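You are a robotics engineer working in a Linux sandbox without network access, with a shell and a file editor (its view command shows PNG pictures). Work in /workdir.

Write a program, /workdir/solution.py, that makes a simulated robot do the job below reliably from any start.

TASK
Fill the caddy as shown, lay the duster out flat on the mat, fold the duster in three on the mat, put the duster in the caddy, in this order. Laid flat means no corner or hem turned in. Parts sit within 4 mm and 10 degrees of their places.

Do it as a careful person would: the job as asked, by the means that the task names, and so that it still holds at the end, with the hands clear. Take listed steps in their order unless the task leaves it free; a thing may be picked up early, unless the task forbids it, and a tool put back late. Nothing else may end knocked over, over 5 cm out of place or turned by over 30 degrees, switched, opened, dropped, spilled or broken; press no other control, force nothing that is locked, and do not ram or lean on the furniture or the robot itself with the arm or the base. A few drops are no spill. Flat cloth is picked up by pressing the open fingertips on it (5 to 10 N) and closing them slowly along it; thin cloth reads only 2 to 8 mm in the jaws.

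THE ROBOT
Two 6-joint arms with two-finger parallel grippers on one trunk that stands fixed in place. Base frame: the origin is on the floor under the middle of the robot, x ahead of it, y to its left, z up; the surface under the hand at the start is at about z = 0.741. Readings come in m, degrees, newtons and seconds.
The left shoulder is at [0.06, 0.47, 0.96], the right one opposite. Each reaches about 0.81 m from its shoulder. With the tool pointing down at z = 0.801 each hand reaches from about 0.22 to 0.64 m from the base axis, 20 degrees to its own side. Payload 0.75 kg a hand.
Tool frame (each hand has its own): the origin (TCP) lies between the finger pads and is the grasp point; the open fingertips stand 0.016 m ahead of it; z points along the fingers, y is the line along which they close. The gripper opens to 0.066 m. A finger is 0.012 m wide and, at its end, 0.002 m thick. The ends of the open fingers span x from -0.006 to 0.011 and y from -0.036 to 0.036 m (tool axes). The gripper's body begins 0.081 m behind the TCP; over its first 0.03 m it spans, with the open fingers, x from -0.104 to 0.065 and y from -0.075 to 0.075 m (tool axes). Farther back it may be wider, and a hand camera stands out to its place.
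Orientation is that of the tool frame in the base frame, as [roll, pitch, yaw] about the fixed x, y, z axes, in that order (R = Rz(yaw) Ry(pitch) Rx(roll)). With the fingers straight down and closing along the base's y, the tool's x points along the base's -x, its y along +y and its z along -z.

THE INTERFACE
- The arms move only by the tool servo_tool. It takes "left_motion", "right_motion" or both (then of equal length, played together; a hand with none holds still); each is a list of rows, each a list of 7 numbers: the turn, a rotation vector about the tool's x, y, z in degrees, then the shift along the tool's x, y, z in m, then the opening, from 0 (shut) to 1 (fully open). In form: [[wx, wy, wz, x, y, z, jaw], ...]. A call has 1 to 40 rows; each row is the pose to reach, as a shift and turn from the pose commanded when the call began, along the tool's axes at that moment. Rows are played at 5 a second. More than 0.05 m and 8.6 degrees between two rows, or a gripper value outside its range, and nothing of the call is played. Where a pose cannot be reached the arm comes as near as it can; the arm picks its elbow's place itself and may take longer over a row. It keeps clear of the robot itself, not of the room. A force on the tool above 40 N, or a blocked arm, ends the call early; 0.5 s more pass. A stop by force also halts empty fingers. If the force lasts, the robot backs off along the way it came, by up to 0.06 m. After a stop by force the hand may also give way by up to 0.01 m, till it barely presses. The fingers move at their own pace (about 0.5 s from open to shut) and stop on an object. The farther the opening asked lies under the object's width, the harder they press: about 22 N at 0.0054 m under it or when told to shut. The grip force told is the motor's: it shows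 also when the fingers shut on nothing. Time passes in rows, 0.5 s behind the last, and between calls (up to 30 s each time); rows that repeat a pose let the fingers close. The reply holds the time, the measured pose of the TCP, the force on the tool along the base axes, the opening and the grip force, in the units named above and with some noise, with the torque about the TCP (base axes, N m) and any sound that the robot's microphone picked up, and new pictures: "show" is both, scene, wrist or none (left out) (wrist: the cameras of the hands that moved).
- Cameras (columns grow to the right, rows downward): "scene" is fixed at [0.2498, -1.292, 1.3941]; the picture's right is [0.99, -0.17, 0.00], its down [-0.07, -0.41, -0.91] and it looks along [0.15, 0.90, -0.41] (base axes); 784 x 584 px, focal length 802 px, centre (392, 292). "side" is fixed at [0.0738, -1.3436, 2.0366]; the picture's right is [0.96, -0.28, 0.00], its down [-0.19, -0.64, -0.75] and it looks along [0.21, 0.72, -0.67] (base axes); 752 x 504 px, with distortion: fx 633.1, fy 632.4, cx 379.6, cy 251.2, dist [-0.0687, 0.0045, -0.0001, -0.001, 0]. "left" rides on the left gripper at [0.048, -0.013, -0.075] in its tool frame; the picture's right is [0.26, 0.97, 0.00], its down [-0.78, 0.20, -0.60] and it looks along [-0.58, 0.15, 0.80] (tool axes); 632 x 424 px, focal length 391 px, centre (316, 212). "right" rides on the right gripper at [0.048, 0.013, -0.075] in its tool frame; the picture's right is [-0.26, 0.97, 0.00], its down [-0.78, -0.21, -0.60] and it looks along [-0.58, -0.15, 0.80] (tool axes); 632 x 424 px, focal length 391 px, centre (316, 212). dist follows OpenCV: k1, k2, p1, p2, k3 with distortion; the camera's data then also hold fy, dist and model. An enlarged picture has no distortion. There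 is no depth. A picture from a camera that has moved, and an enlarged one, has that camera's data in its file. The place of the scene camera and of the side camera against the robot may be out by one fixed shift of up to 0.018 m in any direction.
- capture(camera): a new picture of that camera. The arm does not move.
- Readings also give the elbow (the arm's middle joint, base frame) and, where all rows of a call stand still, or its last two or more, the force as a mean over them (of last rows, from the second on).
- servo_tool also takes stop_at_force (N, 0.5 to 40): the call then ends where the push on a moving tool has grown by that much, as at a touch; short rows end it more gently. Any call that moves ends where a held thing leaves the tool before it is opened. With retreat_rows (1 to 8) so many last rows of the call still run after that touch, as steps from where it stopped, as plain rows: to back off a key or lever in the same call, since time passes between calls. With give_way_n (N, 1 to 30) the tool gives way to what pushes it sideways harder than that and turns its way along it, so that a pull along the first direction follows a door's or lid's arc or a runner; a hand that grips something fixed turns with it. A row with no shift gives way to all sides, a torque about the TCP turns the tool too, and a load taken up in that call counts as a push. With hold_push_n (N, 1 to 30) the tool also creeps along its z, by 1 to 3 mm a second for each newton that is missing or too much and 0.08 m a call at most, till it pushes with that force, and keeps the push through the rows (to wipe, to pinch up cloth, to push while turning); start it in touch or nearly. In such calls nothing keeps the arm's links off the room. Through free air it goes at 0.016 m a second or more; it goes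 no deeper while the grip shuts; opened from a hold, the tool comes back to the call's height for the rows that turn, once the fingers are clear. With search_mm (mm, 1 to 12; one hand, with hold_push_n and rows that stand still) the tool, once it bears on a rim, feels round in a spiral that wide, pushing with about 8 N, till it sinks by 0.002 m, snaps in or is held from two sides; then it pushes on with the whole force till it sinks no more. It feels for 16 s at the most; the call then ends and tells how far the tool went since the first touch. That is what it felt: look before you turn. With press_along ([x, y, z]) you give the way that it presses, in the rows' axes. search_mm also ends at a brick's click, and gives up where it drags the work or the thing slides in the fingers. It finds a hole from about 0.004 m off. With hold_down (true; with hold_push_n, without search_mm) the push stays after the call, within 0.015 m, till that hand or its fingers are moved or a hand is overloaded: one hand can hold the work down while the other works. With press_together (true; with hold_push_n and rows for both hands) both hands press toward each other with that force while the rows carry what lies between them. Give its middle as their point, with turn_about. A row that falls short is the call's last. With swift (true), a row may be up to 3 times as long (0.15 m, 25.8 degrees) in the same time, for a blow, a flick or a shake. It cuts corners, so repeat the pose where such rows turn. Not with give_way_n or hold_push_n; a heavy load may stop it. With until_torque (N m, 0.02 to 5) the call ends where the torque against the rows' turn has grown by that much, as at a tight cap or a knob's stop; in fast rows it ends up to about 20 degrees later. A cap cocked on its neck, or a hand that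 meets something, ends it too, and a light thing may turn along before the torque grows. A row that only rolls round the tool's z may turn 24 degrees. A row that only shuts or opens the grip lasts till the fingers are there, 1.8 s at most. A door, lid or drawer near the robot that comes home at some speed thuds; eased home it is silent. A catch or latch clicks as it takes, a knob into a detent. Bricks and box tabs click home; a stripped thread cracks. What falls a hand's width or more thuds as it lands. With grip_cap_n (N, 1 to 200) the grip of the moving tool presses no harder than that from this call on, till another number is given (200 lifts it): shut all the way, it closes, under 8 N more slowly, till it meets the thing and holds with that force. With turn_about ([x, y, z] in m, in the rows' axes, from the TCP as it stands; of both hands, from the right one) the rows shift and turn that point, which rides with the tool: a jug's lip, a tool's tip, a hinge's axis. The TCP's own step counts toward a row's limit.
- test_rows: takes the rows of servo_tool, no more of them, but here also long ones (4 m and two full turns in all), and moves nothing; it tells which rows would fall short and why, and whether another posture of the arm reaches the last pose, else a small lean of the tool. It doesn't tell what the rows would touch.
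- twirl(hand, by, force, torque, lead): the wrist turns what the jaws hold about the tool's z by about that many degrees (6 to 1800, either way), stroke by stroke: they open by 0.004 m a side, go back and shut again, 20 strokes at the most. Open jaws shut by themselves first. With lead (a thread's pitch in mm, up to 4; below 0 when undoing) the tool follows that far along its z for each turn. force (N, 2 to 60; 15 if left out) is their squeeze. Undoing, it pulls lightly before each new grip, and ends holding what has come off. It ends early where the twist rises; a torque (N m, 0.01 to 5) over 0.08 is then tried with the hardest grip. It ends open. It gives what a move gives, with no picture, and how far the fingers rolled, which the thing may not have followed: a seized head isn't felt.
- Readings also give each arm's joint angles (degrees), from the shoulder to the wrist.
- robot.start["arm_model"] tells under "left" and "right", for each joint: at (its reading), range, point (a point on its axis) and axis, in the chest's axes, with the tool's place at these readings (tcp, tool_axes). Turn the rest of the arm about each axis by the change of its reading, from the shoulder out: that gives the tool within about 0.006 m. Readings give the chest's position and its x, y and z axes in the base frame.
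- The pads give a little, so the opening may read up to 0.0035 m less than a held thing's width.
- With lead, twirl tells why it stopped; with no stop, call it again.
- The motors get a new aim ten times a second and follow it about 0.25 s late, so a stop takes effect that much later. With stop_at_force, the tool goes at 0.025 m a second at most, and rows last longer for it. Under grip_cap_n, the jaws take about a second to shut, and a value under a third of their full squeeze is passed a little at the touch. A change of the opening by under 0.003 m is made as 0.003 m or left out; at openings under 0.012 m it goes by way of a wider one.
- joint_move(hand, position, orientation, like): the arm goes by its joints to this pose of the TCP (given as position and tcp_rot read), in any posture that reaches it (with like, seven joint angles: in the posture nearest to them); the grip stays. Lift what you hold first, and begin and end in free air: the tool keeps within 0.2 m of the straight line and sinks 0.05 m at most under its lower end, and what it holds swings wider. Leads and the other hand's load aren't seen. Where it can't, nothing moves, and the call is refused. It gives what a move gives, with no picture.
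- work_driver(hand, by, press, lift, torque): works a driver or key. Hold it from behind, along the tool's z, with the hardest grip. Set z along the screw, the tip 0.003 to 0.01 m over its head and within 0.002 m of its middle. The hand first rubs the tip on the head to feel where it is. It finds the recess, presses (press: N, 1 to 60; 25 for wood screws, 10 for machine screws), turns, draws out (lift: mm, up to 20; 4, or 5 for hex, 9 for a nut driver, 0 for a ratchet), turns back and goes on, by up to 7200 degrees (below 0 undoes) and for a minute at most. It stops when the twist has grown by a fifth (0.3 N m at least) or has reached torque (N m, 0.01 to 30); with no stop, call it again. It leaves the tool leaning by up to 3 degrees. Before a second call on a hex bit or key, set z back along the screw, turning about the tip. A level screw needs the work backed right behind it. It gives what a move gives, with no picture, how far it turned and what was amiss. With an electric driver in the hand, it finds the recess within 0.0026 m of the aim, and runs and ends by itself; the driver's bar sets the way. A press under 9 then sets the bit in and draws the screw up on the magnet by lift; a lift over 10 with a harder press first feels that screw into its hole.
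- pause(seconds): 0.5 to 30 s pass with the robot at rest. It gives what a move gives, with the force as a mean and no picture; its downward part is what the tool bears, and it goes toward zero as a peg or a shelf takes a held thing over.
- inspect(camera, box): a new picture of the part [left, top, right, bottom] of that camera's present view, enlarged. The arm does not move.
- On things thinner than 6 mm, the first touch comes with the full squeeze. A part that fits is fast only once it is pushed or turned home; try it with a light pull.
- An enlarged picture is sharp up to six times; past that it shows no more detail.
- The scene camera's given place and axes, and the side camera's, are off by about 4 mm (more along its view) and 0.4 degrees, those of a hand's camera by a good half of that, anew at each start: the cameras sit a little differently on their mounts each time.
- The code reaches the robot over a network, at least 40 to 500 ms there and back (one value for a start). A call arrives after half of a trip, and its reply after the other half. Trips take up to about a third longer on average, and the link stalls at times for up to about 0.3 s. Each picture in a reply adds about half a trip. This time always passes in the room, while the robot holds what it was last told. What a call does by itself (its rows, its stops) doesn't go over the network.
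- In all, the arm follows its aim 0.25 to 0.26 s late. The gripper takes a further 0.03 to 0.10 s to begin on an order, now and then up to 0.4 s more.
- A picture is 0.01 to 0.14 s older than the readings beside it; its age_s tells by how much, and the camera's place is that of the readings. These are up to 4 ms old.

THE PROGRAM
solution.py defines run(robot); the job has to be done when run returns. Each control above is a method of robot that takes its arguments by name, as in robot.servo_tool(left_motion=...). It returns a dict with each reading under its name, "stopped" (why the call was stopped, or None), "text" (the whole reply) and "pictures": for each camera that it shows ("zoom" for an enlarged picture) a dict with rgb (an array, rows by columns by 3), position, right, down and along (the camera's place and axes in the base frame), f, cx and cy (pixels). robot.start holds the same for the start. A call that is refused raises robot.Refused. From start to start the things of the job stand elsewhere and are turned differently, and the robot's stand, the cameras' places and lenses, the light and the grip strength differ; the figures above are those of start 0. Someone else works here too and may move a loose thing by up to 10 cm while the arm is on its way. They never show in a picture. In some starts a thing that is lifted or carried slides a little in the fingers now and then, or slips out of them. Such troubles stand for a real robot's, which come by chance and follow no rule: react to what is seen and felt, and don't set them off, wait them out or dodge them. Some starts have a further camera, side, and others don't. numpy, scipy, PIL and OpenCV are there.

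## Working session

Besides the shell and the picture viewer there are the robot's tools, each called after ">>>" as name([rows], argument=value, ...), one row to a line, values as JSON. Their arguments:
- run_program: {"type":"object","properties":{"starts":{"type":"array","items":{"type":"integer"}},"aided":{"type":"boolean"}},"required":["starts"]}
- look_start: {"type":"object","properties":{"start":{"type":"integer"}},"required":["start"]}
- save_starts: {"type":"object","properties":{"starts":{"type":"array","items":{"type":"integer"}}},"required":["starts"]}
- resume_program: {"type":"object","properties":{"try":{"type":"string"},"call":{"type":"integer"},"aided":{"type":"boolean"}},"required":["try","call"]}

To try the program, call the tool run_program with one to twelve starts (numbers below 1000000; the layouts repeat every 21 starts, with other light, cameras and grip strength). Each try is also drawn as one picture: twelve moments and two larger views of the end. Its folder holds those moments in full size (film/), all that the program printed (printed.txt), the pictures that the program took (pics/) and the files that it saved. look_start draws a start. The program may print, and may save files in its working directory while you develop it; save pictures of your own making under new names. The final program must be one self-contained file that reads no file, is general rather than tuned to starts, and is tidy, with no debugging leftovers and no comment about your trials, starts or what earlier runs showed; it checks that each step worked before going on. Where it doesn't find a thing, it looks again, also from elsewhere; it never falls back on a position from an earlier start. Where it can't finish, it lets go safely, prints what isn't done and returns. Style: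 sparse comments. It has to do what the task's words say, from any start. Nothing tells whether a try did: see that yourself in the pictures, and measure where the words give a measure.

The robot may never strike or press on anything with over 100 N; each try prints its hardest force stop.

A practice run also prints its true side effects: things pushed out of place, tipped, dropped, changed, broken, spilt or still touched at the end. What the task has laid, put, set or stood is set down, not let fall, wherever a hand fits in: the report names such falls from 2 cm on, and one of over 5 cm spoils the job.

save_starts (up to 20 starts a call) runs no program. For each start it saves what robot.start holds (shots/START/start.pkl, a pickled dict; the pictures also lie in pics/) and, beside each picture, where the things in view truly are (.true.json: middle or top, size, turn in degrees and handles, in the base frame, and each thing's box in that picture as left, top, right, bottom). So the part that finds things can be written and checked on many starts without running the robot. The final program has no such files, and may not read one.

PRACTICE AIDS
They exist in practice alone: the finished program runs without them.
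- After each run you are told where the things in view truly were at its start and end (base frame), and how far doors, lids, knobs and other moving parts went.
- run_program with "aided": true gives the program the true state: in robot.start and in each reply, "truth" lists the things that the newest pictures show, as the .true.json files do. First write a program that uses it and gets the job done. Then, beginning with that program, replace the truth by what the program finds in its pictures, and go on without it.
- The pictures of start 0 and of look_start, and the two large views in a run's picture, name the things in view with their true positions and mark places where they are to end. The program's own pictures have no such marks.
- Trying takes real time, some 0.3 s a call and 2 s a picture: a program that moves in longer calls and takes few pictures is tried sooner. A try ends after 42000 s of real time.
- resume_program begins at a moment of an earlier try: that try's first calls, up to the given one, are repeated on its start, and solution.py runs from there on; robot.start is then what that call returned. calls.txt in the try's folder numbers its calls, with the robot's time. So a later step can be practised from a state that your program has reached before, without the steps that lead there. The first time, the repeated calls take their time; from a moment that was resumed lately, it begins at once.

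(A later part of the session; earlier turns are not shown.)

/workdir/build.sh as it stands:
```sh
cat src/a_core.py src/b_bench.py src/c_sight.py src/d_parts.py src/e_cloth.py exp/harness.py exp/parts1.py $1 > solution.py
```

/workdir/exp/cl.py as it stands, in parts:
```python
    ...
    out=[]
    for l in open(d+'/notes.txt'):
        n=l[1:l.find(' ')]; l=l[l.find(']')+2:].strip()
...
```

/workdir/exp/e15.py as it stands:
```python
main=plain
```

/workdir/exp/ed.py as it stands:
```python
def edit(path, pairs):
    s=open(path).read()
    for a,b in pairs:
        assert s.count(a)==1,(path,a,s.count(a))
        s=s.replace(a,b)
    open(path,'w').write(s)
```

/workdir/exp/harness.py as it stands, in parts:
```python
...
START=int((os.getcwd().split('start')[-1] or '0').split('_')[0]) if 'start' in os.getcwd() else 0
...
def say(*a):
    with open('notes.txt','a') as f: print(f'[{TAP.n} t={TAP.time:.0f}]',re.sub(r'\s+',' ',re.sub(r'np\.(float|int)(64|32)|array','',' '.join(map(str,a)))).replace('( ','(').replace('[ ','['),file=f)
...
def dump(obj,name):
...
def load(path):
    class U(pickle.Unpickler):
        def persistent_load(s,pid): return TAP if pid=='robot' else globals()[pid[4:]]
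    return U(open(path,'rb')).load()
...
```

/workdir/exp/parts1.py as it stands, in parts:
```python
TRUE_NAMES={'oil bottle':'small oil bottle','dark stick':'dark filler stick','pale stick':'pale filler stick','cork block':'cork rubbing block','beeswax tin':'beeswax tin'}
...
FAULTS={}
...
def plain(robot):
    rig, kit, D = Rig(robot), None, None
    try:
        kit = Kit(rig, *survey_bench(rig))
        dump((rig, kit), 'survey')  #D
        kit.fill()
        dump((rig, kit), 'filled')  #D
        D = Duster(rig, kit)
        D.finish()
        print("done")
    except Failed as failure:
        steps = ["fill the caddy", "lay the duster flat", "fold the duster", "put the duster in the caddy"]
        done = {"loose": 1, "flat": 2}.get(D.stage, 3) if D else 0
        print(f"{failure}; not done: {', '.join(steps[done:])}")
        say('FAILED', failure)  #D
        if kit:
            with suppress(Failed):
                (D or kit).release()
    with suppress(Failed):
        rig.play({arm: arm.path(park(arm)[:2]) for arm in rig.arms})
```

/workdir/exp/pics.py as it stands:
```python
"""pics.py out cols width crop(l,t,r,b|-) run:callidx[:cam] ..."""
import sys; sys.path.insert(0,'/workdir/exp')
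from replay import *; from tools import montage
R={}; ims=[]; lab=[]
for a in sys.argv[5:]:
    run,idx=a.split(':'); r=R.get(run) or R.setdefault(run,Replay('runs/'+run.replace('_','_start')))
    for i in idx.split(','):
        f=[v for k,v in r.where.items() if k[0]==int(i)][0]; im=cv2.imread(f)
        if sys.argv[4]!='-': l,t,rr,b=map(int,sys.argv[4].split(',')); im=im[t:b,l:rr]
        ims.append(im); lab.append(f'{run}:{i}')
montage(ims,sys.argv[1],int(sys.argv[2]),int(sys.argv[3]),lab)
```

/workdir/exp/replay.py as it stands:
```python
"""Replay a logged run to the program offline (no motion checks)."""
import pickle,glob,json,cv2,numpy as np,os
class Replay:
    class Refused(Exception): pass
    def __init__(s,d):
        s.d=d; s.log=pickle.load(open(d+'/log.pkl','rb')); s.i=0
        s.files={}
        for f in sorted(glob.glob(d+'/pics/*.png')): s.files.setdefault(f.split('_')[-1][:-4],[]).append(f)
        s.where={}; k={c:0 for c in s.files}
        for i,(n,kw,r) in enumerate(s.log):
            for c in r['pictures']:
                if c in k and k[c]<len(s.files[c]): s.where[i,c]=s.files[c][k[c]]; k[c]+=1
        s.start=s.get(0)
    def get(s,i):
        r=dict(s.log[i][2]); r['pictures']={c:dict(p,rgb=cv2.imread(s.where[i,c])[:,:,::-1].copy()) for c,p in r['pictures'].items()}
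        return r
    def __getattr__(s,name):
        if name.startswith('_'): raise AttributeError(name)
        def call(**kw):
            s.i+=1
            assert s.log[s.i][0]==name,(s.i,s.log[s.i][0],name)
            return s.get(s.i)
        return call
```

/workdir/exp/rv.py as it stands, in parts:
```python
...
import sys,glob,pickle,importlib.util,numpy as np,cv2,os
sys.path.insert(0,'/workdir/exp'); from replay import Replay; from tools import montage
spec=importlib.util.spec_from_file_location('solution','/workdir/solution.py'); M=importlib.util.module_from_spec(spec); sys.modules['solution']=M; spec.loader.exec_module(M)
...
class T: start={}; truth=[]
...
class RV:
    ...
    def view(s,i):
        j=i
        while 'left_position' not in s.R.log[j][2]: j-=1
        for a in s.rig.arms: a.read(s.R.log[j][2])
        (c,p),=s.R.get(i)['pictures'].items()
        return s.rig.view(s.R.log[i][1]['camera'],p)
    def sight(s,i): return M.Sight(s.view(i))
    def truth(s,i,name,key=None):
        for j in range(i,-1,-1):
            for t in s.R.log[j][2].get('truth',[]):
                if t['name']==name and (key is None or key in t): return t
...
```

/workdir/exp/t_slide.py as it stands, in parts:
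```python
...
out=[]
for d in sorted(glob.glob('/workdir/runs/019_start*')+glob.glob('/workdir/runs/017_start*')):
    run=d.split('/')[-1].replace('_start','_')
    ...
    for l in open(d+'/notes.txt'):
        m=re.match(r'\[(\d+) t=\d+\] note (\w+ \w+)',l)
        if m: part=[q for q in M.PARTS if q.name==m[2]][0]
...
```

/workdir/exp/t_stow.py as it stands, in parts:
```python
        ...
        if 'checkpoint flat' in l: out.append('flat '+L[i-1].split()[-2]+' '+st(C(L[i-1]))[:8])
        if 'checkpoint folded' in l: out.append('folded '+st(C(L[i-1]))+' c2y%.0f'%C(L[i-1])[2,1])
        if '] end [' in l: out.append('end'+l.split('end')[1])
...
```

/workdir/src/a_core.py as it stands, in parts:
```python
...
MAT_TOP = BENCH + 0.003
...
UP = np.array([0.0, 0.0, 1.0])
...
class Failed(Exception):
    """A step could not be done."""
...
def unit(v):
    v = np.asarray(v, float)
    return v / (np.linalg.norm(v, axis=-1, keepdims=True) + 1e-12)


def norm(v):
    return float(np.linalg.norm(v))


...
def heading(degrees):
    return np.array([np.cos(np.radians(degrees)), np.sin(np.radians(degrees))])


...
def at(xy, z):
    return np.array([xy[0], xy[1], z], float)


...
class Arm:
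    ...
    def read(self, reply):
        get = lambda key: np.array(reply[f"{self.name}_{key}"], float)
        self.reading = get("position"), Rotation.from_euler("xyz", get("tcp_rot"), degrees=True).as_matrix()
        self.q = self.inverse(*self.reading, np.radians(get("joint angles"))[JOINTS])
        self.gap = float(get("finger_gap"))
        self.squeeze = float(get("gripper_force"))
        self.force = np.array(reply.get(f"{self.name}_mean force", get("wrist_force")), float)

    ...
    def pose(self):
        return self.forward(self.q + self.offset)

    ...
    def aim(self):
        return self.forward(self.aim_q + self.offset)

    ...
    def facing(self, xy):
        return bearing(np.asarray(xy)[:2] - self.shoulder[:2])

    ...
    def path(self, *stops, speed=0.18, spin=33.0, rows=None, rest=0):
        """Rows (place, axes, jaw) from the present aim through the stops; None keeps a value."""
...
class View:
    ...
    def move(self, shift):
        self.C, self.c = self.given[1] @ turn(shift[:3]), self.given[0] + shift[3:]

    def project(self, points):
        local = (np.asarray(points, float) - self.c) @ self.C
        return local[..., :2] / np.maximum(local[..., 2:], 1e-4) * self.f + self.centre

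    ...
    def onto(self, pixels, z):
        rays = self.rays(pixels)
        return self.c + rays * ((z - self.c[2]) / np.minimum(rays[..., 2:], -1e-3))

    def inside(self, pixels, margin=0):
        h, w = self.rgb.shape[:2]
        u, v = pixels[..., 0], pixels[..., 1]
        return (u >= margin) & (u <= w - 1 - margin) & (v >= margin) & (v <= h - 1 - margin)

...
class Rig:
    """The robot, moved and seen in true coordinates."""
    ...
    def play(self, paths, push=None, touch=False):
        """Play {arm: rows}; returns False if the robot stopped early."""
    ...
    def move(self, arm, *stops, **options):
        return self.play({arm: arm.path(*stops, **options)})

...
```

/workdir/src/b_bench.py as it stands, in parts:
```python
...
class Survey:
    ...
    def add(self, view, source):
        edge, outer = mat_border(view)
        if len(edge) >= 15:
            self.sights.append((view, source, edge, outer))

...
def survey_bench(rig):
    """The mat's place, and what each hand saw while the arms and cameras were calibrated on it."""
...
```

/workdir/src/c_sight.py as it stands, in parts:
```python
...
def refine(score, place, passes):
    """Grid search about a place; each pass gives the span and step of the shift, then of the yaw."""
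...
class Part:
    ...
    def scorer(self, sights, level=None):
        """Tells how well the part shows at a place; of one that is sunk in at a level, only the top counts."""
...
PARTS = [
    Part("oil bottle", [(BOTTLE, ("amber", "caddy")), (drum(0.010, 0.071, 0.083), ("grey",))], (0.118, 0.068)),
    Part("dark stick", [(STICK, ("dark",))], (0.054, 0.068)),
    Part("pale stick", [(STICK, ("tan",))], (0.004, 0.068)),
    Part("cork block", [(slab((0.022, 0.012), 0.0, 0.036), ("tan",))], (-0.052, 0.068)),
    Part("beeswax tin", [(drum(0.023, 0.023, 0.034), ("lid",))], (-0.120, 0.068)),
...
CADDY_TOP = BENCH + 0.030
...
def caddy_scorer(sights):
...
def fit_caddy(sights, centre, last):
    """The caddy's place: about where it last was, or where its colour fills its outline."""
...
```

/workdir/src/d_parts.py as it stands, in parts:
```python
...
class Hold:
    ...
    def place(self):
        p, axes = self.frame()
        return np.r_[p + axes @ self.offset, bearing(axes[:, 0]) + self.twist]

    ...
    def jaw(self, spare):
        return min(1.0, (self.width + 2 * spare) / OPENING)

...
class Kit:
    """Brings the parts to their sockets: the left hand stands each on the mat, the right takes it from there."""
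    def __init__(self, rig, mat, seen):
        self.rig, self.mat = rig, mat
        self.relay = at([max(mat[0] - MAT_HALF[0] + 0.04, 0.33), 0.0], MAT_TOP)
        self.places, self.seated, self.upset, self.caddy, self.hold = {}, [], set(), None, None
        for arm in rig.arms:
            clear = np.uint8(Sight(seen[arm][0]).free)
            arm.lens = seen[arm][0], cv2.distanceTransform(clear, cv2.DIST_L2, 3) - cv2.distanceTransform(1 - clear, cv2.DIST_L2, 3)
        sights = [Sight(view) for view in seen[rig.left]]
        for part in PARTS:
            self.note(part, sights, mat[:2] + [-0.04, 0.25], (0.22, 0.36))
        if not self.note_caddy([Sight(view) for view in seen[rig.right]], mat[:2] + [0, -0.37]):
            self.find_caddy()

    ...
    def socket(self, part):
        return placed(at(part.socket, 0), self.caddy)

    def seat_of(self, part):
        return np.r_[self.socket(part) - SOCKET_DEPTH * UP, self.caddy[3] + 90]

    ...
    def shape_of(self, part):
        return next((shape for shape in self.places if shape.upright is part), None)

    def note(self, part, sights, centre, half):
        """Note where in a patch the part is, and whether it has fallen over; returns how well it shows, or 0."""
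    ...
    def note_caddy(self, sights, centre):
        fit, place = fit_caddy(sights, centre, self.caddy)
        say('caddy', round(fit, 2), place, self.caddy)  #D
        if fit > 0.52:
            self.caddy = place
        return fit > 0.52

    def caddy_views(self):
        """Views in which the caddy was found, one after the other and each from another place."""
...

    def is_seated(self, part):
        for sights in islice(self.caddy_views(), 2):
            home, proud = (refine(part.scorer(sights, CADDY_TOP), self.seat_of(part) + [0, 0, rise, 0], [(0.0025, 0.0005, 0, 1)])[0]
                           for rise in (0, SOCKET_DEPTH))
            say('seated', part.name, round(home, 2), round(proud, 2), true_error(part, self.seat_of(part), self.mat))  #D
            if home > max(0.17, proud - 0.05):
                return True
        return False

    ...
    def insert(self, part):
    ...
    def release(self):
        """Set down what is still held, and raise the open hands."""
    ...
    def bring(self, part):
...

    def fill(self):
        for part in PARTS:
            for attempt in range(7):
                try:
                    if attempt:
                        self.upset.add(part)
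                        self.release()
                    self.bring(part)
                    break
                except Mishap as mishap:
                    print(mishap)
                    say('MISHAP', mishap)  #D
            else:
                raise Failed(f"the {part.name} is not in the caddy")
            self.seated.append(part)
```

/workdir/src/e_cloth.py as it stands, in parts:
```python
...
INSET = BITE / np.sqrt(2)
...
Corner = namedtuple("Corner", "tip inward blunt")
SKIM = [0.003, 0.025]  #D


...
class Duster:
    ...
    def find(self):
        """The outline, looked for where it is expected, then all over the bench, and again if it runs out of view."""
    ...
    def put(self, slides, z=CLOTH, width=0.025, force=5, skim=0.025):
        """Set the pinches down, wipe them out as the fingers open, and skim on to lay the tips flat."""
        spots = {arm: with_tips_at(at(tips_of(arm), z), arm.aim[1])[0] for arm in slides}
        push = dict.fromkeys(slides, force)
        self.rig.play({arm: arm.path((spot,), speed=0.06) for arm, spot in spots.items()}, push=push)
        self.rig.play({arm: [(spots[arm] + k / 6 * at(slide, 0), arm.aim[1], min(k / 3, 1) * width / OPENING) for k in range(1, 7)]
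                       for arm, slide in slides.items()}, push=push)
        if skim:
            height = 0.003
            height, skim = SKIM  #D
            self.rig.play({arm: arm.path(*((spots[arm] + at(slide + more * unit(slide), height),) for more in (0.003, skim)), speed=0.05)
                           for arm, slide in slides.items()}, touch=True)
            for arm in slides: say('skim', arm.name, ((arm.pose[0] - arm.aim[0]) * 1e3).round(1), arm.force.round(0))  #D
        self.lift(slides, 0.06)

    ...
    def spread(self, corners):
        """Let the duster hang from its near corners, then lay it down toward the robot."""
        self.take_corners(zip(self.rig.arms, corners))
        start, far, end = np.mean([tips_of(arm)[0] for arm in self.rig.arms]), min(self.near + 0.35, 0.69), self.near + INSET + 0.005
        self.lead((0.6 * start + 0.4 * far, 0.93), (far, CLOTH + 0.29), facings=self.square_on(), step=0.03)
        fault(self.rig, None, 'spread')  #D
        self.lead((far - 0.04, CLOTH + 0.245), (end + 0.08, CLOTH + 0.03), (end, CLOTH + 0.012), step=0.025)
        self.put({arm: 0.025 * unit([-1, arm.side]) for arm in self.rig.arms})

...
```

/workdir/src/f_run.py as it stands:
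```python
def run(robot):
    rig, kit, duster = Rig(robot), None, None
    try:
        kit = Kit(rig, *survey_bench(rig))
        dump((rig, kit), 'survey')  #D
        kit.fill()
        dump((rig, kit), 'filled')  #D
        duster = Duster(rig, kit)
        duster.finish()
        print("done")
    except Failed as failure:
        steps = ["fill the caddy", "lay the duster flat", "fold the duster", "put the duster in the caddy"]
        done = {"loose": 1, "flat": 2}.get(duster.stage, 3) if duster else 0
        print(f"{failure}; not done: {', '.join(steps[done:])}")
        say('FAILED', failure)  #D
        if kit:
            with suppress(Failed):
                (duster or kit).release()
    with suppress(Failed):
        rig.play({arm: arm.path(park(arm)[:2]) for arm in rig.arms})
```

View /tmp/a.png

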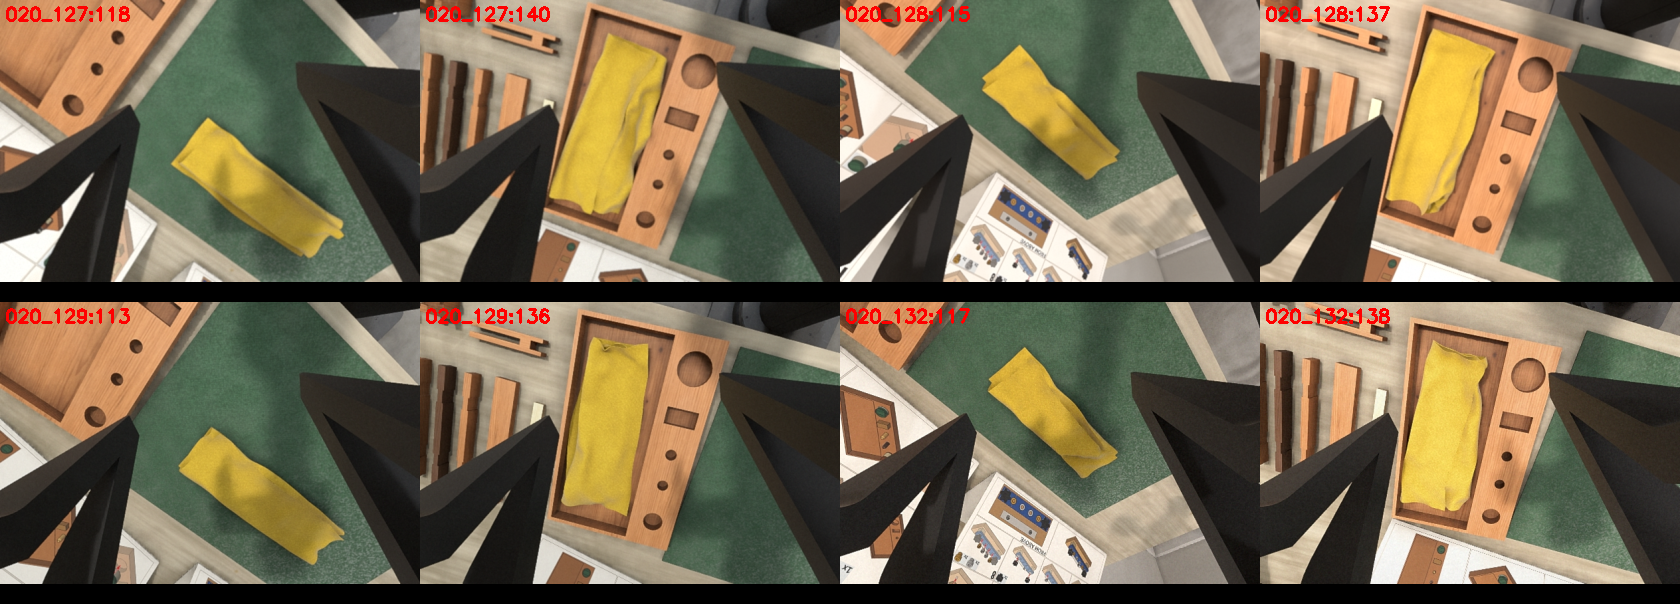

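```bash
cd /workdir && python - <<'E'
import sys; sys.path.insert(0,'/workdir/exp'); from ed import edit
edit('src/e_cloth.py',[
('SKIM = [0.003, 0.025]  #D\n',''),
('''            height = 0.003
            height, skim = SKIM  #D
            self.rig.play({arm: arm.path(*((spots[arm] + at(slide + more * unit(slide), height),) for more in (0.003, skim)), speed=0.05)
                           for arm, slide in slides.items()}, touch=True)
            for arm in slides: say('skim', arm.name, ((arm.pose[0] - arm.aim[0]) * 1e3).round(1), arm.force.round(0))  #D
''','''            self.rig.play({arm: arm.path((spots[arm] + at(slide + skim * unit(slide), 0),), speed=0.05) for arm, slide in slides.items()}, touch=True)
'''),
('self.near + INSET + 0.005','self.near + INSET + 0.012'),
])
E
sh build.sh exp/e15.py; cat > exp/t_conf.py <<'E'
import sys; sys.path.insert(0,'/workdir/exp')
from rv import *
import re,collections
res=collections.defaultdict(list); rng=np.random.default_rng(0)
for d in sorted(glob.glob('/workdir/runs/019_start*')+glob.glob('/workdir/runs/017_start4*'))[int(sys.argv[1])::2]:
    run=d.split('/')[-1].replace('_start','_'); r=RV(run); K=r.kit
    def go(p,S,c,half,up=False):
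        K.upset={p} if up else set(); K.places={}; f=K.note(p,S,c,half); sh=K.shape_of(p); return f,(K.places[sh] if sh else None),sh
    M.LIKELY=0.1
    S=[r.sight(k[0]) for k in sorted(r.R.where) if 0<k[0]<=18 and k[1]=='left']
    for p in M.PARTS:
        t=r.truth(18,M.TRUE_NAMES[p.name]); f,pl,_=go(p,S,K.mat[:2]+[-0.04,0.25],(0.22,0.36))
        res['survey '+p.name].append((f,M.norm(pl[:2]-t['centre'][:2]-r.gauge[:2])*1e3,run))
    for l in open(d+'/notes.txt'):
        m=re.match(r'\[(\d+) t=\d+\] note (\w+ \w+)',l)
        if not m or int(m[1])<19: continue
        i=int(m[1]); p=[q for q in M.PARTS if q.name==m[2]][0]; t=r.truth(i,M.TRUE_NAMES[p.name]); c=np.array(t['centre'][:2])+r.gauge[:2]; s=r.sight(i)
        if not s.view.inside(s.view.project(np.r_[c,0.76]),20): 
            if s.view.c[2]>1.0:
                f,pl,sh=go(p,[s],s.view.onto(np.array([300.,120.]),0.745)[:2],(0.17,0.2),True); res['absent '+p.name].append((f,0,run,i,sh is p))
            continue
        if t['tilt']>30:
            f,pl,sh=go(p,[s],c,(0.03,0.03),True); res['lying '+p.name].append((f,0 if pl is None else M.norm(pl[:2]-c)*1e3,run,i,pl is not None and round(pl[3]),sh is p)); continue
        f,pl,_=go(p,[s],c,(0.03,0.03)); res['true '+p.name].append((f,0 if pl is None else M.norm(pl[:2]-c)*1e3,run,i))
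        if rng.random()<0.3:
            c2=c+0.09*M.heading(rng.uniform(0,360)); res['off '+p.name].append((go(p,[s],c2,(0.03,0.03))[0],0,run,i))
            f,pl,sh=go(p,[s],c,(0.03,0.03),True); res['asfallen'].append((float(sh is not p),0,run,i))
pickle.dump(dict(res),open(f'/tmp/conf{sys.argv[1]}.pkl','wb'))
E
(OMP_NUM_THREADS=1 python exp/t_conf.py 0 & OMP_NUM_THREADS=1 python exp/t_conf.py 1; wait); cat > exp/t_conf_show.py <<'E'
import pickle,numpy as np,collections
R=collections.defaultdict(list)
for k in (0,1):
    for n,v in pickle.load(open(f'/tmp/conf{k}.pkl','rb')).items(): R[n]+=v
for n in sorted(R):
    v=sorted(R[n]); f=np.array([x[0] for x in v]); e=np.array([x[1] for x in v])
    print(n,len(v),np.percentile(f,[0,5,50,95,100]).round(2),'err',np.percentile(e,[50,95,100]).round(1),[(round(x[0],2),round(x[1]))+x[2:] for x in (v if n[0]=='l' else v[:2] if n[0] in 'ts' else v[-2:])])
E
python exp/t_conf_show.py
```

```text
absent beeswax tin 3 [0. 0. 0. 0. 0.] err [0. 0. 0.] [(0.0, 0, '019_103', 250, False), (0.0, 0, '019_104', 229, False)]
absent cork block 2 [0. 0. 0. 0. 0.] err [0. 0. 0.] [(0.0, 0, '017_45', 243, False), (0.0, 0, '019_103', 163, False)]
absent oil bottle 3 [0. 0. 0. 0. 0.] err [0. 0. 0.] [(0.0, 0, '019_107', 177, False), (0.0, 0, '019_107', 193, False)]
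asfallen 128 [0. 0. 0. 0. 1.] err [0. 0. 0.] [(0.0, 0, '019_111', 159), (1.0, 0, '019_101', 286)]
lying oil bottle 14 [0.46 0.47 0.56 0.65 0.65] err [12.3 13.4 13.4] [(0.46, 11, '019_107', 132, 50, False), (0.47, 11, '019_107', 151, 180, False), (0.49, 11, '019_107', 123, 50, False), (0.49, 10, '019_107', 129, 50, False), (0.51, 12, '019_107', 163, 181, False), (0.52, 12, '019_107', 195, 180, False), (0.53, 12, '019_107', 179, 180, False), (0.59, 13, '019_107', 197, 180, False), (0.59, 12, '019_107', 181, 180, False), (0.59, 12, '019_107', 165, 180, False), (0.64, 13, '019_107', 199, 180, False), (0.64, 13, '019_107', 145, 180, False), (0.65, 13, '019_107', 167, 180, False), (0.65, 13, '019_107', 183, 180, False)]
off beeswax tin 32 [0. 0. 0. 0. 0.] err [0. 0. 0.] [(0.0, 0, '019_108', 221), (0.0, 0, '019_110', 215)]
off cork block 20 [0.   0.   0.   0.01 0.15] err [0. 0. 0.] [(0.0, 0, '019_111', 159), (0.15, 0, '017_43', 310)]
off dark stick 24 [0. 0. 0. 0. 0.] err [0. 0. 0.] [(0.0, 0, '019_110', 82), (0.0, 0, '019_111', 81)]
off oil bottle 21 [0. 0. 0. 0. 0.] err [0. 0. 0.] [(0.0, 0, '019_109', 36), (0.0, 0, '019_111', 36)]
off pale stick 31 [0.   0.   0.   0.   0.14] err [0. 0. 0.] [(0.0, 0, '019_111', 128), (0.14, 0, '017_43', 159)]
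survey beeswax tin 20 [0.57 0.57 0.63 0.68 0.68] err [2.  3.7 4.6] [(0.57, 1, '019_103'), (0.57, 1, '017_42')]
survey cork block 20 [0.35 0.56 0.63 0.69 0.7 ] err [2.  4.  4.2] [(0.35, 1, '017_42'), (0.58, 2, '017_45')]
survey dark stick 20 [0.45 0.6  0.72 0.83 0.84] err [1.  4.  4.9] [(0.45, 3, '019_104'), (0.6, 4, '019_110')]
survey oil bottle 20 [0.39 0.4  0.54 0.58 0.59] err [1.7 3.8 3.8] [(0.39, 2, '017_44'), (0.4, 1, '019_107')]
survey pale stick 20 [0.39 0.53 0.71 0.74 0.75] err [2.1 3.7 3.9] [(0.39, 2, '017_42'), (0.54, 2, '019_101')]
true beeswax tin 111 [0.   0.2  0.53 0.6  0.66] err [1.5 3.3 4.9] [(0.0, 0, '019_101', 218), (0.0, 0, '019_101', 235)]
true cork block 85 [0.   0.49 0.6  0.66 0.7 ] err [2.  5.4 6.2] [(0.0, 0, '019_103', 153), (0.42, 2, '017_42', 236)]
true dark stick 82 [0.47 0.54 0.67 0.73 0.75] err [1.5 4.7 6.1] [(0.47, 1, '019_104', 63), (0.48, 2, '019_104', 61)]
true oil bottle 74 [0.42 0.43 0.48 0.56 0.61] err [1.5 4.5 5.6] [(0.42, 4, '017_47', 23), (0.43, 1, '019_103', 22)]
true pale stick 76 [0.43 0.58 0.66 0.77 0.79] err [1.6 4.9 6. ] [(0.43, 1, '017_42', 168), (0.48, 2, '017_42', 166)]
```

```bash
cd /workdir && python - <<'E'
import pickle
for k in (0,1):
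    R=pickle.load(open(f'/tmp/conf{k}.pkl','rb')); print([(round(x[0],2),round(x[1]))+x[2:] for x in R['true beeswax tin'] if x[0]<0.42])
E
grep -E "^\[(15[0-9]) " runs/019_start103/notes.txt | cut -c1-200 | head -4; python exp/pics.py /tmp/a.png 3 520 - 019_101:218,235,286
```

```text
[(0.4, 1, '017_44', 290)]
[(0.42, 1, '017_45', 324), (0.0, 0, '019_101', 218), (0.0, 0, '019_101', 235), (0.0, 0, '019_101', 252), (0.0, 0, '019_101', 269), (0.0, 0, '019_101', 286), (0.0, 0, '019_101', 303)]
[150 t=224] note cork block [(0.53, ([0.349, 0.002, 0.743, 149. ]), 0)] ('TRUE', ([1., -1.]), 'z', 0, 0.743, 'tilt', 0, (0.0))
[153 t=227] note cork block [] 
[153 t=227] MISHAP the cork block is not where it was
[157 t=233] view right 3.0
```

View /tmp/a.png

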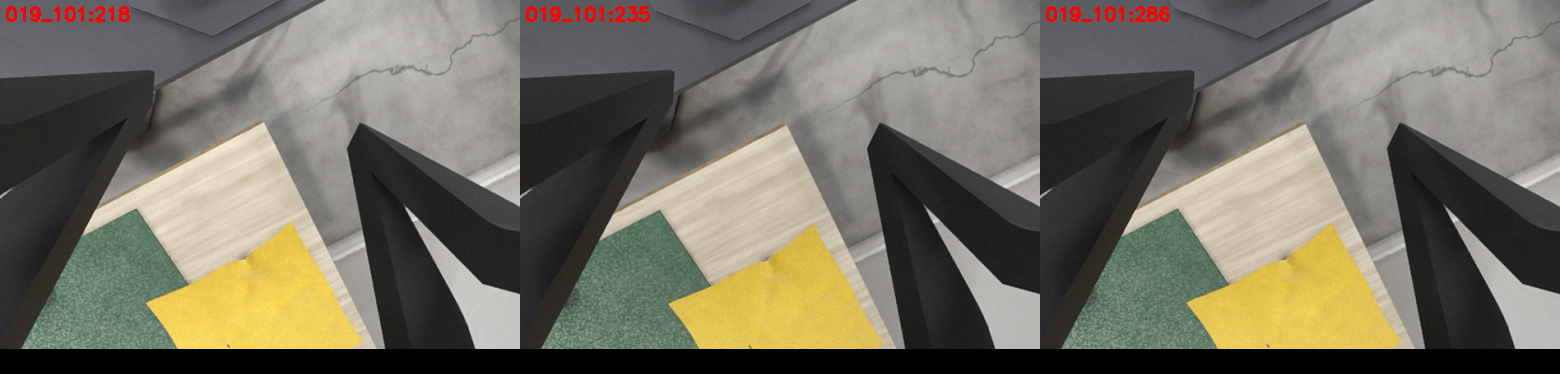

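```bash
cd /workdir && cat > exp/t_cad.py <<'E'
import sys; sys.path.insert(0,'/workdir/exp')
from rv import *
import re,collections
res=collections.defaultdict(list)
for d in sorted(glob.glob('/workdir/runs/019_start*')+glob.glob('/workdir/runs/020_start*'))[int(sys.argv[1])::2]:
    run=d.split('/')[-1].replace('_start','_'); r=RV(run); K=r.kit; L=open(d+'/notes.txt').read().split('\n'); cloth=False
    for k,l in enumerate(L):
        cloth|='checkpoint folded' in l
        m=re.match(r'\[(\d+) t=\d+\] caddy (\S+)',l)
        if not m or int(m[1])<19 or run=='019_107' and int(m[1])>160: continue
        i=int(m[1]); s=r.sight(i); t=r.truth(i,'caddy','centre'); T=np.r_[np.array(t['centre'][:2])+r.gauge[:2],0.77,t['yaw']+90]
        if cloth or k%3==0:
            for tag,last in (('last',T+[0.004,0.003,0,1]),('none',None)):
                f,p=M.fit_caddy([s],T[:2]+[0,0.03],last); res[tag+' cloth'*cloth].append((f,M.norm((p-T)[:2])*1e3,run,i))
            res['false'].append((M.refine(M.caddy_scorer([s]),T+[0.07,0.06,0,10],[(0.03,0.003,3,1.5),(0.004,0.001,1.5,0.5),(0.001,0.00025,0.4,0.1),(0,0.001,0,1)])[0],0,run,i))
        if 'seated' in L[k+1]:
            K.caddy=np.array(re.search(r'\[([^\[\]]*)\] (\[|None)',l[l.find('caddy'):])[1].split(),float)
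            for p in M.PARTS:
                t=r.truth(i,M.TRUE_NAMES[p.name]); inn=M.norm(np.array(t['centre'][:2])+r.gauge[:2]-K.socket(p)[:2])<0.012
                home,proud=(M.refine(p.scorer([s],M.CADDY_TOP),K.seat_of(p)+[0,0,rise,0],[(0.0025,0.0005,0,1),(0,0.0015,0,1)])[0] for rise in (0,M.SOCKET_DEPTH))
                res[('seated ' if inn else 'empty ')+p.name].append((home,(proud-home)*100,run,i))
pickle.dump(dict(res),open(f'/tmp/conf{sys.argv[1]}.pkl','wb'))
E
(OMP_NUM_THREADS=1 python exp/t_cad.py 0 & OMP_NUM_THREADS=1 python exp/t_cad.py 1; wait); sed -i "s/v if n\[0\]=='l' else v\[:2\] if n\[0\] in 'ts'/v if n[:2]=='ly' else v[:2] if n[0] in 'tsln'/" exp/t_conf_show.py; python exp/t_conf_show.py
```

```text
empty beeswax tin 68 [0.07 0.07 0.12 0.12 0.12] err [-5.3 -3.8 -2.7] [(0.12, -6, '019_111', 61), (0.12, -6, '019_111', 108)]
empty cork block 39 [-0.02  0.    0.09  0.15  0.15] err [-2.4 -0.8  3.6] [(0.15, -6, '019_106', 168), (0.15, -6, '019_106', 108)]
empty dark stick 13 [0.06 0.06 0.08 0.1  0.1 ] err [-1.2 -0.9 -0.9] [(0.09, -1, '019_104', 59), (0.1, -1, '019_106', 60)]
empty oil bottle 2 [0.01 0.01 0.01 0.01 0.01] err [-0.3 -0.1 -0. ] [(0.01, 0, '019_107', 159), (0.01, 0, '019_107', 157)]
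empty pale stick 24 [-0.    0.    0.08  0.1   0.1 ] err [-0.8  0.4  1.4] [(0.1, -1, '019_106', 60), (0.1, -1, '019_106', 108)]
false 70 [0.19 0.2  0.24 0.32 0.34] err [0. 0. 0.] [(0.33, 0, '019_104', 349), (0.34, 0, '019_104', 351)]
last 29 [0.61 0.62 0.69 0.8  0.81] err [2.2 3.5 4.3] [(0.61, 2, '019_104', 191), (0.61, 2, '019_104', 225)]
last cloth 41 [0.57 0.62 0.7  0.82 0.83] err [2.2 3.3 4.6] [(0.57, 2, '019_104', 325), (0.61, 2, '019_104', 345)]
none 29 [0.61 0.62 0.69 0.8  0.81] err [2.2 3.5 4.3] [(0.61, 2, '019_104', 191), (0.61, 2, '019_104', 225)]
none cloth 41 [0.57 0.62 0.7  0.82 0.83] err [2.2 3.3 4.6] [(0.57, 2, '019_104', 325), (0.61, 2, '019_104', 345)]
seated beeswax tin 10 [0.48 0.48 0.58 0.65 0.66] err [-22.9 -15.1 -14.2] [(0.48, -14, '019_106', 266), (0.49, -22, '019_102', 257)]
seated cork block 39 [0.3  0.33 0.41 0.52 0.53] err [-16.9 -10.4  -4. ] [(0.3, -11, '019_102', 207), (0.32, -13, '019_102', 257)]
seated dark stick 65 [0.19 0.21 0.31 0.38 0.4 ] err [-12.5  -6.9  -5.9] [(0.19, -7, '019_101', 250), (0.21, -7, '019_101', 284)]
seated oil bottle 76 [0.27 0.32 0.47 0.52 0.53] err [-20.2 -14.7 -13.3] [(0.27, -13, '019_103', 248), (0.29, -16, '019_103', 161)]
seated pale stick 54 [0.37 0.42 0.5  0.56 0.58] err [-18.2  -9.5  -8. ] [(0.37, -11, '019_102', 207), (0.37, -9, '019_102', 162)]
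```

```bash
cd /workdir && python - <<'E'
import sys; sys.path.insert(0,'/workdir/exp'); from ed import edit
edit('src/d_parts.py',[
('''        if fit > 0.52:
            self.caddy = place
        return fit > 0.52''','''        if fit > 0.48:
            self.caddy = place
        return fit > 0.48'''),
('''    def is_seated(self, part):
        for sights in islice(self.caddy_views(), 2):
            home, proud = (refine(part.scorer(sights, CADDY_TOP), self.seat_of(part) + [0, 0, rise, 0], [(0.0025, 0.0005, 0, 1)])[0]
''','''    def is_seated(self, part):
        # Dark wax stands out least against the caddy's shadows.
        least = 0.145 if "dark" in part.pieces[-1][1] else 0.21
        for sights in islice(self.caddy_views(), 2):
            home, proud = (refine(part.scorer(sights, CADDY_TOP), self.seat_of(part) + [0, 0, rise, 0], [(0.0025, 0.0005, 0, 1), (0, 0.0015, 0, 1)])[0]
'''),
('max(0.17, proud - 0.05)','max(least, proud - 0.03)'),
('''    def fill(self):
        for part in PARTS:
            for attempt in range(7):
                try:
                    if attempt:
                        self.upset.add(part)
                        self.release()
                    self.bring(part)
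                    break
                except Mishap as mishap:
                    print(mishap)
                    say('MISHAP', mishap)  #D
            else:
                raise Failed(f"the {part.name} is not in the caddy")
            self.seated.append(part)''','''    def fit_in(self, part):
        for attempt in range(8):
            try:
                if attempt:
                    self.upset.add(part)
                    self.release()
                self.bring(part)
                return self.seated.append(part)
            except Mishap as mishap:
                print(mishap)
                say('MISHAP', mishap)  #D
        raise Failed(f"the {part.name} is not in the caddy")'''),
])
edit('src/f_run.py',[('        kit.fill()\n','        for part in PARTS:\n            kit.fit_in(part)\n')])
edit('exp/parts1.py',[('        kit.fill()\n','        for part in PARTS:\n            kit.fit_in(part)\n')])
E
cat > exp/e17.py <<'E'
def main(robot):
    rig=Rig(robot); kit=Kit(rig,*survey_bench(rig)); dump((rig,kit),'survey'); rng=np.random.default_rng(START)
    def drop(rig,arm):
        if arm is not rig.right: return False
        h=kit.hold; spot=at([rng.uniform(0.33,0.5),rng.uniform(-0.17,0.0)],MAT_TOP+0.03); f=arm.facing(spot)
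        go(rig,arm,h.pose(spot,f)); a=rng.uniform(0,360); tilt=(50 if h.part.name[0]=='c' else 30)*heading(a)
        rig.move(arm,h.pose(spot,f,tilt*[1,0.6]),spin=30); rig.move(arm,(None,None,1.0),rest=3); rig.move(arm,(arm.aim[0]+0.05*UP,),h.pose(spot+0.05*UP,f)); return True
    def slide(rig,arm):
        if arm is not rig.right: return False
        h=kit.hold; d={'o':0.025,'d':0.016,'p':0.014}[h.part.name[0]]; f=h.place()[3]-h.twist; foot=at(h.place(),MAT_TOP)
        rig.play({arm:arm.path(h.pose(foot,f),speed=0.04)},push={arm:3}); rig.move(arm,(None,None,h.jaw(0.004)),rest=2); rig.move(arm,(arm.aim[0]+d*UP,),speed=0.04)
        rig.play({arm:arm.path((None,None,0.0),rows=3,rest=2)},touch=True); rig.move(arm,h.pose(foot+0.049*UP,f)); return True
    for k,f in [((0,drop),(1,drop)),((3,drop),(0,slide)),((2,drop),(0,drop)),((1,slide),(3,drop))][START%4]:
        FAULTS[PARTS[k].name]=f
        try: kit.fit_in(PARTS[k])
        except Failed as e: say('FAILED',e); kit.release()
    print('done')
E
sh build.sh exp/e15.py; python exp/mock.py runs/017_start46 2>&1 | tail -3; sh build.sh exp/e17.py; python exp/mock.py runs/017_start46 2>&1 | tail -3; grep -E "MISHAP|FAULT|CRASH" /tmp/mock/x_start46/notes.txt | cut -c1-300 | head
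```

```text
[318 t=439]  duster [[0.43, 0.59, 0.741], [0.438, 0.312, 0.744], [0.721, 0.32, 0.741], [0.71, 0.599, 0.741]] 1.0 0.744
[319 t=441] end
 calls 301 shots 56 sim 441 cpu 24
[337 t=421] FAILED the oil bottle is not in the caddy
[341 t=426] end
 calls 323 shots 116 sim 426 cpu 69
[45 t=60] FAULT pale stick
[45 t=60] MISHAP the pale stick is not in the hand
[63 t=80] MISHAP the pale stick is not where it was
[81 t=102] MISHAP the pale stick is not where it was
[99 t=123] MISHAP the pale stick is not where it was
[117 t=145] MISHAP the pale stick is not where it was
[135 t=167] MISHAP the pale stick is not where it was
[153 t=188] MISHAP the pale stick is not where it was
[171 t=210] MISHAP the pale stick is not where it was
[200 t=252] MISHAP the right hand cannot reach [0.44 0.01 0.81]
```

```bash
cd /workdir && sed -i 's/rng.uniform(0.33,0.5),rng.uniform(-0.17,0.0)/rng.uniform(0.33,0.42),rng.uniform(-0.16,-0.07)/' exp/e17.py && sh build.sh exp/e17.py
```

```text
(no output)
```

>>> run_program(starts=[112,113,114,115,116,117], aided=true)

```text
start 112: the program ran to its end; ended at 256 s after 204 calls; force stops 0; side effects: none; picture: runs/021_start112/film.png
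truly, at the start (base frame, m): caddy middle [0.496, -0.408, 0.755], turned -93.0 degrees; beeswax tin middle [0.381, 0.387, 0.757], turned -91.0 degrees; cork rubbing block middle [0.36, 0.285, 0.758], turned 118.0 degrees; pale filler stick middle [0.292, 0.396, 0.765], turned -84.0 degrees; dark filler stick middle [0.29, 0.168, 0.765], turned 0.0 degrees; small oil bottle middle [0.432, 0.257, 0.781], turned 108.0 degrees; duster middle [0.586, 0.304, 0.741], its own corners [[0.438, 0.447, 0.741], [0.442, 0.167, 0.744], [0.724, 0.168, 0.749], [0.72, 0.446, 0.741]], 100% lying open; mat top [0.49, -0.035, 0.743], turned -90.0 degrees; caddy top [0.494, -0.44, 0.746], turned -93.0 degrees
truly, at the end (base frame, m): caddy middle [0.493, -0.411, 0.755], turned -94.0 degrees; beeswax tin middle [0.381, 0.387, 0.757], turned -91.0 degrees; cork rubbing block middle [0.36, 0.285, 0.758], turned 118.0 degrees; pale filler stick middle [0.292, 0.396, 0.765], turned -84.0 degrees; dark filler stick middle [0.552, -0.346, 0.779], turned 59.0 degrees; small oil bottle middle [0.616, -0.351, 0.795], turned 16.0 degrees; duster middle [0.586, 0.304, 0.741], its own corners [[0.438, 0.447, 0.741], [0.442, 0.167, 0.744], [0.724, 0.168, 0.749], [0.72, 0.446, 0.741]], 100% lying open; mat top [0.49, -0.035, 0.743], turned -90.0 degrees; caddy top [0.491, -0.443, 0.746], turned -94.0 degrees; forked post middle [0.38, -0.611, 0.75], turned 0.0 degrees; model slat middle [0.548, -0.55, 0.745], turned 0.0 degrees; crest rail middle [0.548, -0.606, 0.747], turned 0.0 degrees; model leg middle [0.36, -0.717, 0.768], turned -93.0 degrees; cherry plank middle [0.548, -0.66, 0.752], turned 0.0 degrees
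the oil bottle is not in the hand
the dark stick is not in the hand
done

start 113: the program ran to its end; ended at 423 s after 245 calls; force stops 0; side effects: none; picture: runs/021_start113/film.png
truly, at the start (base frame, m): caddy middle [0.505, -0.398, 0.755], turned -86.0 degrees; beeswax tin middle [0.38, 0.347, 0.757], turned 128.0 degrees; cork rubbing block middle [0.432, 0.261, 0.758], turned -134.0 degrees; pale filler stick middle [0.302, 0.279, 0.765], turned -65.0 degrees; dark filler stick middle [0.29, 0.338, 0.765], turned -124.0 degrees; small oil bottle middle [0.353, 0.263, 0.781], turned 6.0 degrees; duster middle [0.589, 0.292, 0.742], its own corners [[0.454, 0.446, 0.741], [0.434, 0.176, 0.744], [0.714, 0.142, 0.741], [0.734, 0.42, 0.746]], 100% lying open; mat top [0.49, -0.035, 0.743], turned -90.0 degrees; caddy top [0.507, -0.43, 0.746], turned -86.0 degrees
truly, at the end (base frame, m): caddy middle [0.489, -0.433, 0.755], turned -101.0 degrees; beeswax tin middle [0.38, 0.347, 0.757], turned 128.0 degrees; cork rubbing block middle [0.451, -0.356, 0.772], turned -101.0 degrees; pale filler stick middle [0.302, 0.279, 0.765], turned -65.0 degrees; dark filler stick middle [0.29, 0.338, 0.765], turned -124.0 degrees; small oil bottle middle [0.618, -0.388, 0.795], turned -91.0 degrees; duster middle [0.589, 0.292, 0.742], its own corners [[0.454, 0.446, 0.741], [0.434, 0.175, 0.744], [0.714, 0.142, 0.741], [0.734, 0.42, 0.746]], 100% lying open; mat top [0.49, -0.035, 0.743], turned -90.0 degrees; caddy top [0.483, -0.464, 0.746], turned -101.0 degrees; forked post middle [0.38, -0.611, 0.75], turned 0.0 degrees; model slat middle [0.547, -0.56, 0.745], turned -8.0 degrees; crest rail middle [0.548, -0.606, 0.747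], turned 0.0 degrees; cherry plank middle [0.548, -0.66, 0.752], turned 0.0 degrees; model leg middle [0.36, -0.717, 0.768], turned -93.0 degrees; leaflet middle [0.79, -0.403, 0.873], turned -89.0 degrees; dark plank middle [0.548, -0.703, 0.752], turned 0.0 degrees
the cork block is not in the hand
the cork block is not where it was
the cork block is not where it was
the cork block is not where it was
the oil bottle has slid in the fingers
done

start 114: the program ran to its end; ended at 333 s after 259 calls; force stops 0; side effects: none; picture: runs/021_start114/film.png
truly, at the start (base frame, m): caddy middle [0.469, -0.357, 0.755], turned -96.0 degrees; beeswax tin middle [0.363, 0.351, 0.757], turned -88.0 degrees; cork rubbing block middle [0.299, 0.421, 0.758], turned -39.0 degrees; pale filler stick middle [0.404, 0.404, 0.765], turned -164.0 degrees; dark filler stick middle [0.421, 0.344, 0.765], turned 126.0 degrees; small oil bottle middle [0.269, 0.334, 0.781], turned -171.0 degrees; duster middle [0.534, 0.378, 0.752], its own corners [[0.413, 0.481, 0.741], [0.462, 0.26, 0.746], [0.633, 0.311, 0.742], [0.626, 0.48, 0.742]], 51% lying open; mat top [0.44, 0.015, 0.743], turned -90.0 degrees; caddy top [0.465, -0.389, 0.746], turned -96.0 degrees
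truly, at the end (base frame, m): caddy middle [0.466, -0.362, 0.755], turned -96.0 degrees; beeswax tin middle [0.363, 0.351, 0.757], turned -88.0 degrees; cork rubbing block middle [0.299, 0.421, 0.758], turned -39.0 degrees; pale filler stick middle [0.477, -0.294, 0.779], turned -141.0 degrees; dark filler stick middle [0.421, 0.344, 0.765], turned 126.0 degrees; small oil bottle middle [0.591, -0.305, 0.795], turned -179.0 degrees; duster middle [0.534, 0.378, 0.752], its own corners [[0.413, 0.481, 0.741], [0.462, 0.26, 0.746], [0.633, 0.311, 0.742], [0.626, 0.48, 0.742]], 51% lying open; mat top [0.44, 0.015, 0.743], turned -90.0 degrees; caddy top [0.463, -0.394, 0.746], turned -96.0 degrees; forked post middle [0.33, -0.561, 0.75], turned 0.0 degrees; model slat middle [0.498, -0.5, 0.745], turned 0.0 degrees; crest rail middle [0.498, -0.556, 0.747], turned 0.0 degrees; cherry plank middle [0.498, -0.61, 0.752], turned 0.0 degrees; model leg middle [0.31, -0.667, 0.768], turned -93.0 degrees
the pale stick is not in the hand
the pale stick lies the other way round
the pale stick lies the other way round
the pale stick lies the other way round
the oil bottle is not in the hand
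done

start 115: the program ran to its end; ended at 237 s after 172 calls; force stops 0; side effects: none; picture: runs/021_start115/film.png
truly, at the start (base frame, m): caddy middle [0.491, -0.415, 0.755], turned -93.0 degrees; beeswax tin middle [0.357, 0.339, 0.757], turned -39.0 degrees; cork rubbing block middle [0.437, 0.409, 0.758], turned -91.0 degrees; pale filler stick middle [0.471, 0.301, 0.765], turned 141.0 degrees; dark filler stick middle [0.31, 0.409, 0.765], turned 54.0 degrees; small oil bottle middle [0.364, 0.251, 0.781], turned -138.0 degrees; duster middle [0.584, 0.328, 0.752], its own corners [[0.463, 0.431, 0.741], [0.512, 0.211, 0.746], [0.683, 0.261, 0.742], [0.676, 0.43, 0.742]], 51% lying open; mat top [0.49, -0.035, 0.743], turned -90.0 degrees; caddy top [0.489, -0.447, 0.746], turned -93.0 degrees
truly, at the end (base frame, m): caddy middle [0.49, -0.421, 0.755], turned -93.0 degrees; beeswax tin middle [0.357, 0.339, 0.757], turned -39.0 degrees; cork rubbing block middle [0.441, -0.351, 0.772], turned 86.0 degrees; pale filler stick middle [0.471, 0.301, 0.765], turned 141.0 degrees; dark filler stick middle [0.547, -0.356, 0.779], turned -49.0 degrees; small oil bottle middle [0.364, 0.251, 0.781], turned -138.0 degrees; duster middle [0.584, 0.328, 0.752], its own corners [[0.463, 0.431, 0.741], [0.512, 0.211, 0.746], [0.683, 0.261, 0.742], [0.676, 0.43, 0.742]], 51% lying open; mat top [0.49, -0.035, 0.743], turned -90.0 degrees; caddy top [0.488, -0.453, 0.746], turned -93.0 degrees; forked post middle [0.38, -0.611, 0.75], turned 0.0 degrees; model slat middle [0.548, -0.55, 0.745], turned 0.0 degrees; crest rail middle [0.548, -0.606, 0.747], turned 0.0 degrees; model leg middle [0.36, -0.717, 0.768], turned -93.0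 degrees; cherry plank middle [0.548, -0.66, 0.752], turned 0.0 degrees
the dark stick has slid in the fingers
the right hand cannot reach [ 0.38 -0.12  0.8 ]
the right hand cannot reach [ 0.41 -0.14  0.8 ]
the cork block is not in the hand
done

start 116: the program ran to its end; ended at 355 s after 233 calls; force stops 0; side effects: none; picture: runs/021_start116/film.png
truly, at the start (base frame, m): caddy middle [0.502, -0.408, 0.755], turned -84.0 degrees; beeswax tin middle [0.369, 0.271, 0.757], turned -166.0 degrees; cork rubbing block middle [0.418, 0.341, 0.758], turned -118.0 degrees; pale filler stick middle [0.445, 0.255, 0.765], turned 133.0 degrees; dark filler stick middle [0.359, 0.367, 0.765], turned 133.0 degrees; small oil bottle middle [0.299, 0.284, 0.781], turned 86.0 degrees; duster middle [0.592, 0.266, 0.742], its own corners [[0.438, 0.402, 0.741], [0.455, 0.122, 0.744], [0.729, 0.138, 0.758], [0.719, 0.413, 0.742]], 100% lying open; mat top [0.49, -0.035, 0.743], turned -90.0 degrees; caddy top [0.505, -0.439, 0.746], turned -84.0 degrees
truly, at the end (base frame, m): caddy middle [0.502, -0.408, 0.755], turned -84.0 degrees; beeswax tin middle [0.369, 0.271, 0.757], turned -166.0 degrees; cork rubbing block middle [0.418, 0.341, 0.758], turned -118.0 degrees; pale filler stick middle [0.445, 0.255, 0.765], turned 133.0 degrees; dark filler stick middle [0.369, -0.056, 0.751], turned 90.0 degrees; small oil bottle middle [0.613, -0.328, 0.795], turned -32.0 degrees; duster middle [0.592, 0.266, 0.742], its own corners [[0.438, 0.402, 0.741], [0.455, 0.122, 0.744], [0.729, 0.138, 0.758], [0.719, 0.413, 0.742]], 100% lying open; mat top [0.49, -0.035, 0.743], turned -90.0 degrees; caddy top [0.505, -0.44, 0.746], turned -84.0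 degrees
the oil bottle is not in the hand
the dark stick is not in the hand
the dark stick lies the other way round
the dark stick lies the other way round
the dark stick lies the other way round
the dark stick lies the other way round
the dark stick lies the other way round
the dark stick lies the other way round
the dark stick lies the other way round
done

start 117: the program ran to its end; ended at 234 s after 178 calls; force stops 0; side effects: none; picture: runs/021_start117/film.png
truly, at the start (base frame, m): caddy middle [0.506, -0.425, 0.755], turned -90.0 degrees; beeswax tin middle [0.355, 0.363, 0.757], turned 80.0 degrees; cork rubbing block middle [0.468, 0.261, 0.758], turned 168.0 degrees; pale filler stick middle [0.414, 0.259, 0.765], turned 51.0 degrees; dark filler stick middle [0.309, 0.265, 0.765], turned -168.0 degrees; small oil bottle middle [0.43, 0.333, 0.781], turned 8.0 degrees; duster middle [0.584, 0.328, 0.752], its own corners [[0.463, 0.431, 0.741], [0.512, 0.21, 0.746], [0.683, 0.261, 0.742], [0.676, 0.43, 0.742]], 51% lying open; mat top [0.49, -0.035, 0.743], turned -90.0 degrees; caddy top [0.506, -0.457, 0.746], turned -90.0 degrees
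truly, at the end (base frame, m): caddy middle [0.501, -0.439, 0.755], turned -96.0 degrees; beeswax tin middle [0.355, 0.363, 0.757], turned 80.0 degrees; cork rubbing block middle [0.457, -0.366, 0.772], turned -96.0 degrees; pale filler stick middle [0.414, 0.259, 0.765], turned 51.0 degrees; dark filler stick middle [0.309, 0.265, 0.765], turned -168.0 degrees; small oil bottle middle [0.625, -0.385, 0.795], turned -98.0 degrees; duster middle [0.584, 0.328, 0.752], its own corners [[0.463, 0.431, 0.741], [0.512, 0.21, 0.746], [0.683, 0.261, 0.742], [0.676, 0.43, 0.742]], 51% lying open; mat top [0.49, -0.035, 0.743], turned -90.0 degrees; caddy top [0.497, -0.471, 0.746], turned -96.0 degrees; forked post middle [0.38, -0.611, 0.75], turned 0.0 degrees; model slat middle [0.547, -0.557, 0.745], turned -5.0 degrees; crest rail middle [0.548, -0.606, 0.747], turned 0.0 degrees; cherry plank middle [0.548, -0.66, 0.752], turned 0.0 degrees; model leg middle [0.36, -0.717, 0.768], turned -93.0 degrees; dark plank middle [0.548, -0.703, 0.752], turned 0.0 degrees
the cork block is not in the hand
done
```

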